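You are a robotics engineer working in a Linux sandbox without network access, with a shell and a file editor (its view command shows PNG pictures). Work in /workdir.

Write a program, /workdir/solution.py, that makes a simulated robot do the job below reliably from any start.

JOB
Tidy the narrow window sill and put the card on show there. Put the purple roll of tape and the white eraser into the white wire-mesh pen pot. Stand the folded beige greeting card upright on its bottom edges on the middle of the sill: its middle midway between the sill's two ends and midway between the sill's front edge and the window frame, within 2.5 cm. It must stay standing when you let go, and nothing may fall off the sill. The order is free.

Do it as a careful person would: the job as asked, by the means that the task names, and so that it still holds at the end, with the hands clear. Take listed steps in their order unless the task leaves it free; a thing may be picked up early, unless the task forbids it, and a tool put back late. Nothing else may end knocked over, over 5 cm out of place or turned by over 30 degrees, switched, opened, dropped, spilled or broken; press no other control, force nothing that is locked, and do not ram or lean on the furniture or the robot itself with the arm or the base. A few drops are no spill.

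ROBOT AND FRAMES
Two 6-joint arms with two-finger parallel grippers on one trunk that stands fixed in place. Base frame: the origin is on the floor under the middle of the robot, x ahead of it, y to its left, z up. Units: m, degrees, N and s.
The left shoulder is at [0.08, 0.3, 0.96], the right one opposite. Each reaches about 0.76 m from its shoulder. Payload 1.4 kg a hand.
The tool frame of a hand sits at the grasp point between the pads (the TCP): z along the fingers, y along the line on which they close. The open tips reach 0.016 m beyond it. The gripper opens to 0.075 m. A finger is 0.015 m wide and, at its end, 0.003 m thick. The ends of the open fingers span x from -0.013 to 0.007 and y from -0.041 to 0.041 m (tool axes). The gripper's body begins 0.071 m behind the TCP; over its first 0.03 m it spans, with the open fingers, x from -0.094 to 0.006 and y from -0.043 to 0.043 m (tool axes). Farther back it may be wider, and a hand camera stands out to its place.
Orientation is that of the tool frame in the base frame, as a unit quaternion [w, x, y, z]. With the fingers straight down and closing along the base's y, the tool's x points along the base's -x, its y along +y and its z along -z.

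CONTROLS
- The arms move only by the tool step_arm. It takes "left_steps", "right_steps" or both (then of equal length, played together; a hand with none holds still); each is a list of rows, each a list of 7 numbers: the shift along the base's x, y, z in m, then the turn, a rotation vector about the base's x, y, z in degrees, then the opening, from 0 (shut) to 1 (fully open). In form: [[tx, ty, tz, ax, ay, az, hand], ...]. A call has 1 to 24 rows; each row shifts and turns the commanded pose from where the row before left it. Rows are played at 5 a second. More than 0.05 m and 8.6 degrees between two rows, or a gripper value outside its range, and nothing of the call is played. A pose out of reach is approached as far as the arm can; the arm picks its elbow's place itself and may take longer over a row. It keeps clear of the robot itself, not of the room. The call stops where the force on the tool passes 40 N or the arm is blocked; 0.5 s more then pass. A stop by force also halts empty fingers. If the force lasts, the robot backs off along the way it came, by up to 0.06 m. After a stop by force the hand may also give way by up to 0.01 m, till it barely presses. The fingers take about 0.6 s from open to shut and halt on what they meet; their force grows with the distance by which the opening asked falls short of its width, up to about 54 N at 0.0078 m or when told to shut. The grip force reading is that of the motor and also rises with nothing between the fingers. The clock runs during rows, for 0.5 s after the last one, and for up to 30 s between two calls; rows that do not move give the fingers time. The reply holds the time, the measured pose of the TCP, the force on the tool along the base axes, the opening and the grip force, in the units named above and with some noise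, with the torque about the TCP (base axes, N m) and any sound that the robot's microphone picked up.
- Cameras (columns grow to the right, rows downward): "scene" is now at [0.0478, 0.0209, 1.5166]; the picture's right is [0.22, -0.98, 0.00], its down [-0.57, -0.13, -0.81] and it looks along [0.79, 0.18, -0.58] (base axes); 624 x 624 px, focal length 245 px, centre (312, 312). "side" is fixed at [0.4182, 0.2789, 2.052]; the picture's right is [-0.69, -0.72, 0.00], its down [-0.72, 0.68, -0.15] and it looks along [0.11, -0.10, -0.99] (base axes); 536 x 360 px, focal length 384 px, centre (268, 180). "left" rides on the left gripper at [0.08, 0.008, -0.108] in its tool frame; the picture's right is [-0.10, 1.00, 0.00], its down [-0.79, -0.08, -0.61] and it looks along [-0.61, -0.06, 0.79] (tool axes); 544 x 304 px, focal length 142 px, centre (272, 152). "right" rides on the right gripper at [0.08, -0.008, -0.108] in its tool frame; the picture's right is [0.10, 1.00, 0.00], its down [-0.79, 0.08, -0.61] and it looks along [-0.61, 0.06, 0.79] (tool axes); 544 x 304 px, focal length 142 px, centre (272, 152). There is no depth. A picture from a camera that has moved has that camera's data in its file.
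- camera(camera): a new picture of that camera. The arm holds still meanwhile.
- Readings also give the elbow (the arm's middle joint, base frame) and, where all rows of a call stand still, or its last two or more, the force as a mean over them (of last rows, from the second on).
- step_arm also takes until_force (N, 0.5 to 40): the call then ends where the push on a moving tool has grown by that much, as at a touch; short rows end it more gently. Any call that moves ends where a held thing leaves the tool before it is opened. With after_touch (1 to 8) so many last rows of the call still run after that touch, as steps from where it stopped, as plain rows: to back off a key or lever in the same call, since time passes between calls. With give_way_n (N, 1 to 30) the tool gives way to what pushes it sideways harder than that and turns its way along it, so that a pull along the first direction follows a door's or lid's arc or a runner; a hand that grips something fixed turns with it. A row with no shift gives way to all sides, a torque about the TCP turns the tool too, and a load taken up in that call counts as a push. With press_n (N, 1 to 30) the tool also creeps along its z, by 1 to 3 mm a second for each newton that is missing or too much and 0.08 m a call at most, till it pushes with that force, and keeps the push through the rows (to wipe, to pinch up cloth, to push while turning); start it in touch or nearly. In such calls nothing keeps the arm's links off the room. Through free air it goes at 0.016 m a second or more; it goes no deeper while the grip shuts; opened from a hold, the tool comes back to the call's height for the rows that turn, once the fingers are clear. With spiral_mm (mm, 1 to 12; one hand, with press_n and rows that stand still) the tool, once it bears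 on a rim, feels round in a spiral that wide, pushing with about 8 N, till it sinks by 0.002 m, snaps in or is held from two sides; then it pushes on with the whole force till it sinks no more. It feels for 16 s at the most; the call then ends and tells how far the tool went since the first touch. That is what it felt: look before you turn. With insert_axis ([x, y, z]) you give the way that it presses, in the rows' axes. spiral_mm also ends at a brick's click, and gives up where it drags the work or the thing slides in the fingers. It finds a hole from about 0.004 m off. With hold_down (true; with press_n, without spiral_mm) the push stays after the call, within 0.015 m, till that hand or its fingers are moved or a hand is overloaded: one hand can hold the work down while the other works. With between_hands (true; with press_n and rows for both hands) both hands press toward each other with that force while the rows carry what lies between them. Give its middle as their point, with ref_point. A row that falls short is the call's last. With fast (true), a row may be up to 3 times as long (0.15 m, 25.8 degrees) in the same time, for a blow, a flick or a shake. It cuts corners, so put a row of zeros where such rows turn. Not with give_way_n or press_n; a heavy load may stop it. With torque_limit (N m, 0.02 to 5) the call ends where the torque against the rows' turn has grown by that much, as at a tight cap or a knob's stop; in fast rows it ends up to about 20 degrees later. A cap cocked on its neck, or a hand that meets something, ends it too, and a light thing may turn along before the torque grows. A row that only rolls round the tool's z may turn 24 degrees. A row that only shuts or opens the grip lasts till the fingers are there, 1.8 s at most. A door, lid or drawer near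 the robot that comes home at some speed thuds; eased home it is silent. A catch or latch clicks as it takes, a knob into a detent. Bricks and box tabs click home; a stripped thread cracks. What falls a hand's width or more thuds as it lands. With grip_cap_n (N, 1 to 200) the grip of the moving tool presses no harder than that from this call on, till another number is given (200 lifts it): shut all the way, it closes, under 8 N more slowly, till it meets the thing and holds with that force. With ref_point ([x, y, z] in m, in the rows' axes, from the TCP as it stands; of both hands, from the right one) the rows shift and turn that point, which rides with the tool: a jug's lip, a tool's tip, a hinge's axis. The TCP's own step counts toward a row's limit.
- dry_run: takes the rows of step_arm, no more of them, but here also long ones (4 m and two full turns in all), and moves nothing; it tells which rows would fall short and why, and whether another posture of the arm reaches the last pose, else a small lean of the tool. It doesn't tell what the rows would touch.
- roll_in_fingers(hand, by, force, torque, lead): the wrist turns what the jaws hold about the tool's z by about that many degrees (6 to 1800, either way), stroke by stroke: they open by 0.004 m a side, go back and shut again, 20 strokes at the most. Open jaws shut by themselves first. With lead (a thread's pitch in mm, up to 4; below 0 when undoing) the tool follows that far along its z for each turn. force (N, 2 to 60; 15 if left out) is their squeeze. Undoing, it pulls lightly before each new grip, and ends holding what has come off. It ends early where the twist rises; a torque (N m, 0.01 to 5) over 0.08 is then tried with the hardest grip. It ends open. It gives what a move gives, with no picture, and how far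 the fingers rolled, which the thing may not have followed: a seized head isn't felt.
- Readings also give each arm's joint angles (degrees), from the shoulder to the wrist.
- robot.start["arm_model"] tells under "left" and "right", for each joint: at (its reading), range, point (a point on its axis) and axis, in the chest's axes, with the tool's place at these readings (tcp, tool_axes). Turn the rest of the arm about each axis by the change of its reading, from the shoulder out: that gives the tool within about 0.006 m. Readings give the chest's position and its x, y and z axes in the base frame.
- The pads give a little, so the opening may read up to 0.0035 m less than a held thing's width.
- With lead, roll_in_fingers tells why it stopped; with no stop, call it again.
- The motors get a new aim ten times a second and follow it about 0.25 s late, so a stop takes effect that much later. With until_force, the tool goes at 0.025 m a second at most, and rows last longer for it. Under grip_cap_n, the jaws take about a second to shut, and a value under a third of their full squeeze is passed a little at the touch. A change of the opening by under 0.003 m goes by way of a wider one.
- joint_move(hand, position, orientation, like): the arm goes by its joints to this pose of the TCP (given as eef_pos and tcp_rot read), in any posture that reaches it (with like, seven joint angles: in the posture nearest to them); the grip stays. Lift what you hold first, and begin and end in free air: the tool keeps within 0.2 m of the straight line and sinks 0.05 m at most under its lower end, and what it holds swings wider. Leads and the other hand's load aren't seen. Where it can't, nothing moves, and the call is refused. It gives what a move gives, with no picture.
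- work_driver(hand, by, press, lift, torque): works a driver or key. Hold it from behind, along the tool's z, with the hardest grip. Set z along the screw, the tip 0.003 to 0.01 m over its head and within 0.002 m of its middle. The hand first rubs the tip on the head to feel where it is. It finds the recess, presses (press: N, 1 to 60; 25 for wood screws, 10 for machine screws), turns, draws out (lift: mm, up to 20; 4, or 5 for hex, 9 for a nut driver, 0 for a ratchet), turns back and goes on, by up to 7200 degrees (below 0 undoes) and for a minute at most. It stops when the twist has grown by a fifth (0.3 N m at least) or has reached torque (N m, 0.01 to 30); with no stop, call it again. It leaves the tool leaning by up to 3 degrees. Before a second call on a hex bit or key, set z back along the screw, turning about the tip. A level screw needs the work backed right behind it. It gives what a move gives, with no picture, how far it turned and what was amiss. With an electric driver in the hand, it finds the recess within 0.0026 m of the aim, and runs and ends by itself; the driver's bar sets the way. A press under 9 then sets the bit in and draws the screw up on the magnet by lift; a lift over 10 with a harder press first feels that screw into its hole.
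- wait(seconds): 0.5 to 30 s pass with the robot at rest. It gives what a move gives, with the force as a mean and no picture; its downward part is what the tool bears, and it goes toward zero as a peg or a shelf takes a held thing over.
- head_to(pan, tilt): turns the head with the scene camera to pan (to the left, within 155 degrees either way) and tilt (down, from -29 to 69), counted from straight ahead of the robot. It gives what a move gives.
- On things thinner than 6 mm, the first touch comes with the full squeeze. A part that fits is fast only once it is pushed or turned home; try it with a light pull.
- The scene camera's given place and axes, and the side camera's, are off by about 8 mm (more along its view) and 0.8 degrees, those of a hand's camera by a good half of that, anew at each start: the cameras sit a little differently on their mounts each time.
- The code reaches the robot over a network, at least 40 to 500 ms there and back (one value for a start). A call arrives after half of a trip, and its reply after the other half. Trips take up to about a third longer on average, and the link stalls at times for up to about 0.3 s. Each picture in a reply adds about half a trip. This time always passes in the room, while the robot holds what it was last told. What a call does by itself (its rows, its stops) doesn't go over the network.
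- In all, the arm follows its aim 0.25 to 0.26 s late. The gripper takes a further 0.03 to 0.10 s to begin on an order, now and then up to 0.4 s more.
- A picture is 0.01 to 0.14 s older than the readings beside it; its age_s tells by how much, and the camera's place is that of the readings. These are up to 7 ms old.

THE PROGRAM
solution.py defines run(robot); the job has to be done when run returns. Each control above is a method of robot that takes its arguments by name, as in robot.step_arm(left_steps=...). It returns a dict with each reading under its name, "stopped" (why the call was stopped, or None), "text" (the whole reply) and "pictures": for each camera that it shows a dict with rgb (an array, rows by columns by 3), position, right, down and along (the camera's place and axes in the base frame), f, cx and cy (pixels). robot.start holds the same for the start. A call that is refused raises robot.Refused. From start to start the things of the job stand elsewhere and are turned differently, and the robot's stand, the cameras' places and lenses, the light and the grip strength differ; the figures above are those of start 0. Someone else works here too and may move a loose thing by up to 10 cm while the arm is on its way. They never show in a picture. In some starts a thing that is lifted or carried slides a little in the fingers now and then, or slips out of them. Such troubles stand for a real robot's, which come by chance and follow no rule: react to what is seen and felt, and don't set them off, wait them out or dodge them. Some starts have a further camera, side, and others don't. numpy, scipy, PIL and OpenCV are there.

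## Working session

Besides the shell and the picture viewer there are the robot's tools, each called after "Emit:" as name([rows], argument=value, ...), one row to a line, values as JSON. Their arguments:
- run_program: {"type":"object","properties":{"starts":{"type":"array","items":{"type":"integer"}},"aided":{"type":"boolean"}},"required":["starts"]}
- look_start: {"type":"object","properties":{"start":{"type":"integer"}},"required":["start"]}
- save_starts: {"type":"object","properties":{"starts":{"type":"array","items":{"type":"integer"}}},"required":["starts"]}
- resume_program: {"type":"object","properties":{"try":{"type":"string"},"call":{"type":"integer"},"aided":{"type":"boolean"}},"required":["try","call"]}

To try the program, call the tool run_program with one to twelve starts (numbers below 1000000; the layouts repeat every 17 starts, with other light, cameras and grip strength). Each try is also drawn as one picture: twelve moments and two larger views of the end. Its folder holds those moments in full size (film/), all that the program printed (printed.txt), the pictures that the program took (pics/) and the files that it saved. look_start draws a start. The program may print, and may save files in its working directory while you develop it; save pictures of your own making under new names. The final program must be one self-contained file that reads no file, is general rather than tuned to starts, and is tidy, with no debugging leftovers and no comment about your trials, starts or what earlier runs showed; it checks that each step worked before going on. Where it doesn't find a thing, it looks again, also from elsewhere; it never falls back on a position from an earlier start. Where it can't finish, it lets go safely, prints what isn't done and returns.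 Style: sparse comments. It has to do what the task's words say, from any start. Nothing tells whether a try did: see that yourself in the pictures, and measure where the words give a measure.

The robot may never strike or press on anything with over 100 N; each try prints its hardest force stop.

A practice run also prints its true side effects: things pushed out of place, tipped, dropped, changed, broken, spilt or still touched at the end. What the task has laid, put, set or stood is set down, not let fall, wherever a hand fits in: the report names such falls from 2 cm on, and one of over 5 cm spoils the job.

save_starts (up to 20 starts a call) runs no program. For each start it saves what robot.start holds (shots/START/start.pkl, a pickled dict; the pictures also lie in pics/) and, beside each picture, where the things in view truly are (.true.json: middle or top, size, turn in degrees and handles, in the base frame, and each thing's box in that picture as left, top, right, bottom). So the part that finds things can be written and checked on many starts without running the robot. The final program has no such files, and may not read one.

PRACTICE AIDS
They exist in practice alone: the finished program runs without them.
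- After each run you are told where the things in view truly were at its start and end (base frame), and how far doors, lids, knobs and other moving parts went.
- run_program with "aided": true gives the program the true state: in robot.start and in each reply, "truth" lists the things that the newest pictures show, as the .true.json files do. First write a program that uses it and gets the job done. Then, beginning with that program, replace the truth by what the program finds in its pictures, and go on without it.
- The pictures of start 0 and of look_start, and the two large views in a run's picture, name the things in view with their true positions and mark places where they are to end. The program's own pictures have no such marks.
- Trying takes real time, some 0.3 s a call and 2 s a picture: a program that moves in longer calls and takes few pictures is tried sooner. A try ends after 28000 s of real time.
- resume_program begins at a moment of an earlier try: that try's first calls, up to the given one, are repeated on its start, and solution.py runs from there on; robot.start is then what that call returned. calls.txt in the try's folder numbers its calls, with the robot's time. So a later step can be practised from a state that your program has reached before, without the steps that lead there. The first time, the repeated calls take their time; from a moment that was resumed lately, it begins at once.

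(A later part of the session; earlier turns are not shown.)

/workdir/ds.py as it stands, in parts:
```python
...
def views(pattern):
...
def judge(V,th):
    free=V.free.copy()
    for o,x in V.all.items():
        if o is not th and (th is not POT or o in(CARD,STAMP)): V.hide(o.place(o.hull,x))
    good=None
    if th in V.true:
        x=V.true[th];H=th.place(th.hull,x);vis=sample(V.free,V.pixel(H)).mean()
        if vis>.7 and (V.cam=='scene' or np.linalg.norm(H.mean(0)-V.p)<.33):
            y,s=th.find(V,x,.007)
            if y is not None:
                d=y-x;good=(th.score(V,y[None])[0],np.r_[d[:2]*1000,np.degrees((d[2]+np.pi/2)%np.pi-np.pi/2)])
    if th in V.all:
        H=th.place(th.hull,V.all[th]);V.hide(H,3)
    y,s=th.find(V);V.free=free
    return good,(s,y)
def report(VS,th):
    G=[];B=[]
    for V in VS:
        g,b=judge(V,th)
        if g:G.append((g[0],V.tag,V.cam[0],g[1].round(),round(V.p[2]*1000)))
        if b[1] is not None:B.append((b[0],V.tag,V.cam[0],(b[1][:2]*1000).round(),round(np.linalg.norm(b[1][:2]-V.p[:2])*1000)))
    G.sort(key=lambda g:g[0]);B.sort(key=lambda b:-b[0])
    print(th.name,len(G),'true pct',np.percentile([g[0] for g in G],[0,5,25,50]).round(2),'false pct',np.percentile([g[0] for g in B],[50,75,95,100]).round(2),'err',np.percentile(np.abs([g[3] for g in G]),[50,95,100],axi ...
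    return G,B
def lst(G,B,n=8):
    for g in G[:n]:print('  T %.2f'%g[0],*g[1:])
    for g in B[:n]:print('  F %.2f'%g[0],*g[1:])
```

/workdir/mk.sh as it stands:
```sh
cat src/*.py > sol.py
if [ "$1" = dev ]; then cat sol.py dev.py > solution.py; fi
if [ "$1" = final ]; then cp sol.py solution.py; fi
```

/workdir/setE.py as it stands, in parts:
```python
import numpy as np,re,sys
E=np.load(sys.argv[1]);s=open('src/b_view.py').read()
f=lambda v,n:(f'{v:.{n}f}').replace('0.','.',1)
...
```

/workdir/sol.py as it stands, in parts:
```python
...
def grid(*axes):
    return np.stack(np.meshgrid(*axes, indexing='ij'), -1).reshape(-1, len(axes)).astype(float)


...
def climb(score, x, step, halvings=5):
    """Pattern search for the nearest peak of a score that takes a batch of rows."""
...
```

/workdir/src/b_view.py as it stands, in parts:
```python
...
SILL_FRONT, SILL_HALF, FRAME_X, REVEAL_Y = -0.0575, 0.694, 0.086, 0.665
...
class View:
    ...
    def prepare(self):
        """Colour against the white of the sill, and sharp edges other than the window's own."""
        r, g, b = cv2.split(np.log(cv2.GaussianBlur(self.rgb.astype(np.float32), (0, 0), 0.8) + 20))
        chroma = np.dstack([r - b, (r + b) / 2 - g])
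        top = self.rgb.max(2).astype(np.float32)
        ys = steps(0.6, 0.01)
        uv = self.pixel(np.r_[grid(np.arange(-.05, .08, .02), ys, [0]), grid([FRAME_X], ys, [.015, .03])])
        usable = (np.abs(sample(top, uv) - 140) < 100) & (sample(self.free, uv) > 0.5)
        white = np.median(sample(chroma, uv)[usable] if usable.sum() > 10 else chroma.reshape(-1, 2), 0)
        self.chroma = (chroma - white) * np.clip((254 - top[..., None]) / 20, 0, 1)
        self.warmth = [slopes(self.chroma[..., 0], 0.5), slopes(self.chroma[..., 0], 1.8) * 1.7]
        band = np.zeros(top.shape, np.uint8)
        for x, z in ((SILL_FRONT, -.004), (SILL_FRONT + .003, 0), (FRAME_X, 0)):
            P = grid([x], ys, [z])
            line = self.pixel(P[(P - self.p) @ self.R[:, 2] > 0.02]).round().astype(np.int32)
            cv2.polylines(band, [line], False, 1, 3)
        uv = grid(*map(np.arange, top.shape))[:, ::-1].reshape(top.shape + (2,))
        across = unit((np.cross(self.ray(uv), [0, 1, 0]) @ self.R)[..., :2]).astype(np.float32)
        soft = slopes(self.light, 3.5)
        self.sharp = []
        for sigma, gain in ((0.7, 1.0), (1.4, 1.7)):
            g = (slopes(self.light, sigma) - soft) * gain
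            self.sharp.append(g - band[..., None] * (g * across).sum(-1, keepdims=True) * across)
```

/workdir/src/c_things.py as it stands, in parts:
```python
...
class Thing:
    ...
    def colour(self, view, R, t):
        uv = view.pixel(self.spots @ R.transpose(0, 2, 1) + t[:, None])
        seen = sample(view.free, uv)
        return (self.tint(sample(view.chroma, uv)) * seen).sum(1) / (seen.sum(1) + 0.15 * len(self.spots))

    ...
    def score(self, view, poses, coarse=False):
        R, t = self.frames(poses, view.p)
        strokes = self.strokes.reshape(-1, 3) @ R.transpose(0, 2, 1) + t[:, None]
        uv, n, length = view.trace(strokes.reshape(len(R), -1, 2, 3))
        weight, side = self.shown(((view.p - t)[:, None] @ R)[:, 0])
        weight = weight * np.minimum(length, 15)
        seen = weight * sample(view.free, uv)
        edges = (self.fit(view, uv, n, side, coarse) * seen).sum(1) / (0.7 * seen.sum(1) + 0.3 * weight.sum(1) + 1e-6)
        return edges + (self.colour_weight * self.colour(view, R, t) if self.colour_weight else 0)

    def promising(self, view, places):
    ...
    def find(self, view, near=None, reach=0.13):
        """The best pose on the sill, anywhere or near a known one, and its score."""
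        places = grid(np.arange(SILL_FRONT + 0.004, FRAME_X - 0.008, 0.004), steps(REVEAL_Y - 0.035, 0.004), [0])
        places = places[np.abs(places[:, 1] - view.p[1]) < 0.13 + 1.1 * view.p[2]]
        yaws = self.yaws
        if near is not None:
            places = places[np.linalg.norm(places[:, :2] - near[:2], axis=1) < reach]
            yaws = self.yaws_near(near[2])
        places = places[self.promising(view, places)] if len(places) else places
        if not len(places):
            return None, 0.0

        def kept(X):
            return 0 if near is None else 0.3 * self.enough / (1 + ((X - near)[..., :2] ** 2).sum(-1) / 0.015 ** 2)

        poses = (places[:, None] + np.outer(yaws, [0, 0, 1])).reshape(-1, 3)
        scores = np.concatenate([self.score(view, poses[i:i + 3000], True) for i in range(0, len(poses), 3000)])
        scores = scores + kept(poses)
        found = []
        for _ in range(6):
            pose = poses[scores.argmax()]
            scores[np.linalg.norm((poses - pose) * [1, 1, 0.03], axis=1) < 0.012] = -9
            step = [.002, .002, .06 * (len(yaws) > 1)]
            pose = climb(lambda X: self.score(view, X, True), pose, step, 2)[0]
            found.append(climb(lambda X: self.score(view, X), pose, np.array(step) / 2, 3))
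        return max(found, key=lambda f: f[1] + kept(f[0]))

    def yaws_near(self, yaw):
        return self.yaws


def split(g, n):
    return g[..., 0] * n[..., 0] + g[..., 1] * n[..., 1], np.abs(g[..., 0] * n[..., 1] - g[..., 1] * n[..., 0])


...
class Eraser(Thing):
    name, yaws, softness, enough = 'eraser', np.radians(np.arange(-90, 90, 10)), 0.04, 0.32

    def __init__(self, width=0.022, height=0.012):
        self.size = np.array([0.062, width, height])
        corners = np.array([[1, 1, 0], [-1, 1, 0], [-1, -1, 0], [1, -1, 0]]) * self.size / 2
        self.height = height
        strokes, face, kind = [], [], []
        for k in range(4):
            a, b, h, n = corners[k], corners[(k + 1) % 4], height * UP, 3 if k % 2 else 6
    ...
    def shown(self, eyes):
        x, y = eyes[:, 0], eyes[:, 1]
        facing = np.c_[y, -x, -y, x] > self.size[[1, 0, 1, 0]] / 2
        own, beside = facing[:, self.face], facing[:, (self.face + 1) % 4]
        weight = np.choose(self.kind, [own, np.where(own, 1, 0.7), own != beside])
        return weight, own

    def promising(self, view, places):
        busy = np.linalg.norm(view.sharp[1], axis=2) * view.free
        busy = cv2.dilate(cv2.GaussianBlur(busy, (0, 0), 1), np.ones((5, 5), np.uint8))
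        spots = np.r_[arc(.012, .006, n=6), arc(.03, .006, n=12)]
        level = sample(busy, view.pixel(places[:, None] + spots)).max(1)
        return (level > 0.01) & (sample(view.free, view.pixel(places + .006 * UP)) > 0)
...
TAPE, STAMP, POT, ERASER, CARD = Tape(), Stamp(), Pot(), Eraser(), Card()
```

```bash
cd /workdir && python - <<'E'
s=open('src/c_things.py').read()
s=s.replace("""        return edges + (self.colour_weight * self.colour(view, R, t) if self.colour_weight else 0)
""","""        x = R[:, 0] @ self.hull.T + t[:, :1]
        astray = (x.max(1) - FRAME_X - 0.003).clip(0) + (SILL_FRONT + 0.006 - t[:, 0]).clip(0)
        return edges - 25 * astray + (self.colour_weight * self.colour(view, R, t) if self.colour_weight else 0)
""")
open('src/c_things.py','w').write(s)
s=open('src/b_view.py').read()
s=s.replace("""            self.sharp.append(g - band[..., None] * (g * across).sum(-1, keepdims=True) * across)
""","""            self.sharp.append(g - band[..., None] * (g * across).sum(-1, keepdims=True) * across)
        contrast = np.clip(np.percentile(np.linalg.norm(self.sharp[0], axis=2), 97) / 0.19, 0.4, 1)
        self.sharp = [g / np.float32(contrast) for g in self.sharp]
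""")
open('src/b_view.py','w').write(s)
E
sh mk.sh; cat > t1.py <<'E'
from ds import *
VS=[V for V in views('00[56]*') if not(V.tag.startswith(('006_4:','006_7:')) and int(V.tag.split(':')[1])>30)]
if sys.argv[1]=='e':
  VS=[V for V in VS if V.cam=='scene' or V.p[1]>-.05 or V.tag.startswith('006_3')]
  lst(*report([V for V in VS if V.cam!='scene'],ERASER),6)
  lst(*report([V for V in VS if V.cam=='scene'],ERASER),4)
else:
  for th in (POT,TAPE,CARD):lst(*report(VS,th),4)
E
python t1.py e > /tmp/o1 & python t1.py p > /tmp/o2; wait; cat /tmp/o1 /tmp/o2
```

```text
eraser 58 true pct [0.31 0.34 0.46 0.56] false pct [0.18 0.23 0.28 0.38] err [[1.0, 2.4499999999999957, 5.0], [1.0, 3.1499999999999986, 4.0], [1.0, 6.0, 17.0]]
  T 0.31 006_15:7 l [-1. -0.  3.] 200
  T 0.33 006_15:27 l [-0. -1.  4.] 203
  T 0.34 005_1:12 l [  2.  -3. -17.] 60
  T 0.34 006_15:33 l [5. 2. 9.] 92
  T 0.38 006_3:40 l [-1.  2. -2.] 95
  T 0.42 006_3:51 l [-0.  1. -3.] 87
  F 0.38 006_4:26 l [ 75. 630.] 245
  F 0.35 006_3:18 l [  72. -138.] 243
  F 0.33 006_3:11 l [  77. -108.] 278
  F 0.30 006_2:13 l [ 77. 127.] 231
  F 0.29 006_3:13 l [75. 31.] 311
  F 0.29 006_11:34 l [ 79. -76.] 299
eraser 15 true pct [0.24 0.24 0.43 0.63] false pct [0.28 0.31 0.33 0.35] err [[1.0, 3.299999999999999, 4.0], [1.0, 4.3999999999999915, 10.0], [2.0, 6.0, 6.0]]
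  T 0.24 006_15:4 s [2. 1. 1.] 570
  T 0.24 006_11:4 s [2. 2. 5.] 559
  T 0.40 006_4:30 s [-0.  1.  1.] 562
  T 0.41 006_4:4 s [0. 0. 0.] 562
  F 0.35 006_2:78 s [ -54. -627.] 718
  F 0.33 006_2:4 s [ -54. -624.] 715
  F 0.32 006_7:4 s [ -48. -626.] 707
  F 0.32 006_0:4 s [-24. 582.] 827bash:  3006 Killed                     python t1.py p > /tmp/o2
```

```bash
cd /workdir && free -m | head -2; python - <<'E'
s=open('src/c_things.py').read()
s=s.replace("""            found.append(climb(lambda X: self.score(view, X), pose, np.array(step) / 2, 3))
""","""            pose, score = climb(lambda X: self.score(view, X), pose, np.array(step) / 2, 3)
            found.append((pose, score - self.background(view, pose)))
""")
s=s.replace("""    def yaws_near(self, yaw):
        return self.yaws
""","""    def background(self, view, pose):
        \"\"\"What the sill's own lines would score here.\"\"\"
        return np.median(self.score(view, pose + grid([0], [-.09, -.06, .06, .09], [0]))).clip(0)

    def yaws_near(self, yaw):
        return self.yaws
""")
open('src/c_things.py','w').write(s)
s=open('ds.py').read()
s=s.replace("good=(th.score(V,y[None])[0],","good=(s,")
s=s.replace("    for V in VS:\n        g,b","    for V in VS:\n        g,b")
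open('ds.py','w').write(s)
E
sh mk.sh; cat > t1.py <<'E'
from ds import *
def VS(f=lambda V:1): return (V for V in views('00[56]*') if not(V.tag.startswith(('006_4:','006_7:')) and int(V.tag.split(':')[1])>30) and f(V))
if sys.argv[1]=='e':
  lst(*report(VS(lambda V:V.cam!='scene' and(V.p[1]>-.05 or V.tag.startswith('006_3'))),ERASER),6)
  lst(*report(VS(lambda V:V.cam=='scene'),ERASER),4)
else:
  for th in (POT,TAPE,CARD):lst(*report(VS(),th),4)
E
python t1.py e > /tmp/o1 & python t1.py p > /tmp/o2; wait; cat /tmp/o1 /tmp/o2
```

```text
               total        used        free      shared  buff/cache   available
Mem:            3984         363        3652          13         186        3621
eraser 58 true pct [0.31 0.34 0.46 0.55] false pct [0.14 0.17 0.21 0.27] err [[1.0, 2.4499999999999957, 5.0], [1.0, 3.1499999999999986, 4.0], [1.0, 6.0, 17.0]]
  T 0.31 006_15:7 l [-1. -0.  3.] 200
  T 0.33 006_15:27 l [-0. -1.  4.] 203
  T 0.34 006_15:33 l [5. 2. 9.] 92
  T 0.34 005_1:12 l [  2.  -3. -17.] 60
  T 0.37 006_3:40 l [-1.  2. -2.] 95
  T 0.38 006_6:7 l [ 2. -3. -6.] 207
  F 0.27 006_4:26 l [ 75. 630.] 245
  F 0.26 006_3:18 l [  72. -138.] 243
  F 0.24 006_8:80 l [ 74. -48.] 212
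  F 0.24 006_8:65 l [ 76. -66.] 214
  F 0.23 006_5:29 l [-49. 272.] 75
  F 0.21 006_0:54 l [ 71. -35.] 171
eraser 15 true pct [0.24 0.24 0.42 0.62] false pct [0.24 0.27 0.33 0.35] err [[1.0, 3.299999999999999, 4.0], [1.0, 4.3999999999999915, 10.0], [2.0, 6.0, 6.0]]
  T 0.24 006_15:4 s [2. 1. 1.] 570
  T 0.24 006_11:4 s [2. 2. 5.] 559
  T 0.38 006_4:30 s [-0.  1.  1.] 562
  T 0.40 006_4:4 s [0. 0. 0.] 562
  F 0.35 006_2:78 s [ -54. -627.] 718
  F 0.33 006_2:4 s [ -54. -624.] 715
  F 0.32 006_7:4 s [ -48. -626.] 707
  F 0.29 005_1:73 s [ -50. -635.] 741
pen pot 52 true pct [0.2  0.24 0.32 0.39] false pct [0.11 0.13 0.16 0.22] err [[1.0, 3.0, 5.0], [1.0, 3.4499999999999957, 5.0], [0.0, 0.0, 0.0]]
  T 0.20 006_6:10 l [3. 1. 0.] 97
  T 0.22 006_9:9 l [1. 0. 0.] 101
  T 0.23 006_7:12 l [-1. -4.  0.] 96
  T 0.24 006_7:30 l [-3.  3.  0.] 100
  F 0.22 006_0:42 l [ 41. 521.] 219
  F 0.19 006_0:40 l [ 48. 521.] 232
  F 0.19 006_3:18 l [  50. -150.] 222
  F 0.18 006_4:26 l [ 17. 633.] 199
tape roll 45 true pct [0.47 0.63 0.75 0.81] false pct [0.1  0.13 0.2  0.24] err [[1.0, 4.0, 7.0], [1.0, 4.799999999999997, 13.0], [0.0, 0.0, 0.0]]
  T 0.47 005_1:12 l [1. 4. 0.] 60
  T 0.51 005_1:4 s [-4.  2.  0.] 560
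  T 0.63 006_14:9 l [-2. -2.  0.] 113
  T 0.63 006_3:11 l [-4.  4.  0.] 90
  F 0.24 006_8:4 s [-30.  65.] 572
  F 0.18 006_3:9 l [  -6. -108.] 186
  F 0.16 006_2:13 l [53.  2.] 176
  F 0.14 006_3:13 l [ -38. -130.] 168
card 61 true pct [0.65 0.67 0.78 0.83] false pct [0.27 0.33 0.46 0.59] err [[2.0, 6.0, 9.0], [2.0, 8.0, 20.0], [0.0, 0.0, 0.0]]
  T 0.65 006_15:51 l [ 6. -2.  0.] 104
  T 0.66 005_1:9 l [-1. -1.  0.] 106
  T 0.67 006_14:58 r [-2.  5.  0.] 80
  T 0.67 006_14:55 r [0. 2. 0.] 103
  F 0.59 006_2:57 l [  25. -255.] 191
  F 0.59 005_1:55 l [  -5. -211.] 232
  F 0.54 006_0:14 l [ 52. -97.] 236
  F 0.50 006_14:4 s [ -43. -489.] 677
```

```bash
cd /workdir && grep -n "background" src/*.py && python - <<'E'
s=open('src/c_things.py').read()
s=s.replace('''    def background(self, view, pose):
        """What the sill's own lines would score here."""
        return np.median(self.score(view, pose + grid([0], [-.09, -.06, .06, .09], [0]))).clip(0)
''','''    def background(self, view, pose):
        return 0.0
''')
s=s.replace('''        return weight, own

''','''        return weight, own

    def background(self, view, pose):
        """What the sill's own lines would score here."""
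        return np.median(self.score(view, pose + grid([0], [-.09, -.06, .06, .09], [0]))).clip(0)

''')
s=s.replace("np.radians(np.arange(-90, 90, 10)), 0.04, 0.32","np.radians(np.arange(-90, 90, 10)), 0.04, 0.27")
open('src/c_things.py','w').write(s)
E
sh mk.sh; grep -n "background\|0.27" src/c_things.py; cat tplan.py | head -40
```

```text
src/c_things.py:79:            found.append((pose, score - self.background(view, pose)))
src/c_things.py:82:    def background(self, view, pose):
79:            found.append((pose, score - self.background(view, pose)))
82:    def background(self, view, pose):
147:    name, yaws, softness, enough = 'eraser', np.radians(np.arange(-90, 90, 10)), 0.04, 0.27
174:    def background(self, view, pose):
from util import *
from sol import *
import time
def room_of(i):
    s,T=load(i);o=np.array(T['window sill']['top']);R=Room()
    for th,n in((TAPE,'washi tape roll'),(STAMP,'rubber stamp'),(POT,'pen pot'),(ERASER,'eraser'),(CARD,'greeting card')):
        if n in T:
            t=T[n];R.places[th]=np.r_[(np.array(t['centre'])-o)[:2],np.radians(t['yaw']-90) if th is CARD else np.radians((t['yaw']+90)%180-90) if th is ERASER else 0]
    return R,{h:np.array([.06,s*.3,.96])-o for h,s in(('L',1),('R',-1))}
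if __name__=='__main__':
  for i in range(17):
    R,roots=room_of(i);print('==',i)
    for th in(TAPE,ERASER,CARD):
        for h in 'LR':
            t=time.time();g=Grasp(R,roots[h],th);t1=time.time()-t
            if g.room>.002:
                v,vg=plan_view(R,roots[h],g);p=R.places.pop(th)
                if th is CARD:
                    yaws=np.radians(steps(40,5));r,pl,gap=plan_setting(R,roots[h],g.load,grid([.002],[0],yaws),.02*abs(yaws),.03)
                else: r,_,gap=plan_release(R,roots[h],g.load,g.width)
                print(' ',th.name[:4],h,p.round(2),'room %.1f'%(g.room*1000),g.pose[2:].round(3),'view %.0f'%(vg*1000),v[2:5].round(2),'rel %.1f'%(gap*1000),r[2:5].round(3),'%.1f %.1f'%(t1,time.time()-t))
                if th is CARD: R.places[th]=p
                break
            else: print('  ',th.name,h,'none %.1f'%(g.room*1000),'%.1f'%t1)
```

```bash
cd /workdir && sed -n '/^\[48 /,$p' runs/006_start3/trace.txt | cut -c1-200 | head -42; python show.py -n 006_start3:62
```

```text
[48 79]   locate (5 6 5) 1.5 shift (2 3 -0) (-0.1 -0.2 0.6) sd (0.8 4.2 0.6) q 1.5
[48 79] look left (42 171 67)(-35 40)(40) eye z 94
[48 79]   find pen pot (34 286)(0) 0.15 LOW err(-7 -2)(0)
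[48 79]   find eraser (44 168)(-42) 0.33  err(0 1)(-1)
[48 79] grasp eraser (46 164 16)(-30 40)(40) room 11
[49 81] move l (42 171 67)(-35 40)(40) (35 171 59)(-30 40)(40) miss (0.7 -0.7 -12.4) (-0.7 -1.1) 
[50 82] move l (35 171 59)(-30 40)(40) miss (-0.3 -0.0 2.2) (-0.4 0.4) 
[51 82]   locate (5 7 5) 1.5 shift (1 6 0) (0.3 0.1 -0.1) sd (0.7 6.1 0.7) q 1.7
[51 82] look left (35 172 61)(-31 40)(40) eye z 87
[51 82]   find pen pot (34 288)(0) 0.12 LOW err(-7 -0)(0)
[51 82]   find eraser (44 168)(-44) 0.31 LOW err(-0 1)(-3)
[51 82] grasp eraser (46 164 16)(-30 40)(40) room 11
[52 85] move l (46 164 22)(-30 40)(40) miss (-0.1 -0.1 16.1) (-0.0 1.6) 
[53 86] move l (46 164 22)(-30 40)(40) miss (1.0 -0.6 -4.6) (0.2 -0.6) 
[54 86] move l (46 164 22)(-30 40)(40) miss (0.9 -0.4 -4.4) (0.2 -0.6) 
[55 87] move l (46 164 22)(-30 40)(40) miss (0.8 0.3 -3.8) (0.1 -0.1) 
[56 88] move l (46 164 22)(-30 40)(40) miss (-0.2 -0.1 -4.1) (0.1 -0.3) 
[57 90] move l (46 164 16)(-30 40)(40) miss (-0.3 0.2 1.5) (-0.0 0.1) 
[58 92] fingers 0 w 21.0 21.6 (46 164 17)(-30 40)(0)
[59 94] move l (46 164 28)(-30 40)(21) miss (-1.6 -0.8 1.8) (-0.2 0.0) w 21.0
[60 98] move l (20 164 120)(0 45)(34) (40 283 140)(0 45)(34) miss (-1.5 -1.0 6.5) (0.5 0.5) w 21.0
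[61 99] move l (40 283 140)(0 45)(34) miss (0.2 -1.3 -0.7) (-0.3 -0.2) w 21.0
[62 99]   locate (5 8 5) 1.5 shift (-2 -1 0) (-0.4 0.1 -0.7) sd (0.2 1.6 0.6) q 3.3
[62 99] look left (39 278 139)(-1 45)(21) eye z 156
[62 99]   find pen pot (39 288)(0) 0.29  err(-2 0)(0)
[63 101] move l (39 278 139)(-1 45)(34) (42 287 133)(0 45)(34) miss (-1.2 0.7 -1.8) (-0.1 -0.4) w 21.0
[64 102] move l (42 287 133)(0 45)(34) miss (0.2 0.5 0.0) (0.0 -0.0) w 21.0
[65 104] move l (42 287 95)(0 45)(34) miss (9.6 -0.4 16.3) (-0.2 3.6) w 21.0
[66 105] move l (42 287 95)(0 45)(34) miss (6.2 1.0 15.3) (0.1 3.5) w 21.0
[67 106] move l (42 287 95)(0 45)(34) miss (3.5 -0.3 14.7) (0.1 2.6) w 21.0
[68 107] move l (42 287 95)(0 45)(34) miss (6.8 -0.1 14.3) (0.0 2.7) w 21.0
[69 108] move l (42 287 95)(0 45)(34) miss (9.0 0.2 13.3) (0.1 3.1) w 21.0
[69 108] PRINT the left hand does not get to its place
[70 112] heard: thud
[70 112] move l (-79 287 148)(0 30)(75) (-240 270 132)(0 30)(75) miss (-30.3 -0.2 -72.2) (-0.1 -14.7) w 21.0
[70 112] PRINT Traceback (most recent call last):
  File "solution.py", line 1190, in work
    self.put_in_pot(thing)
    ~~~~~~~~~~~~~~~^^^^^^^
  File "solution.py", line 1161, in put_in_pot
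    self.stow(arm, grasp)
    ~~~~~~~~~^^^^^^^^^^^^
```

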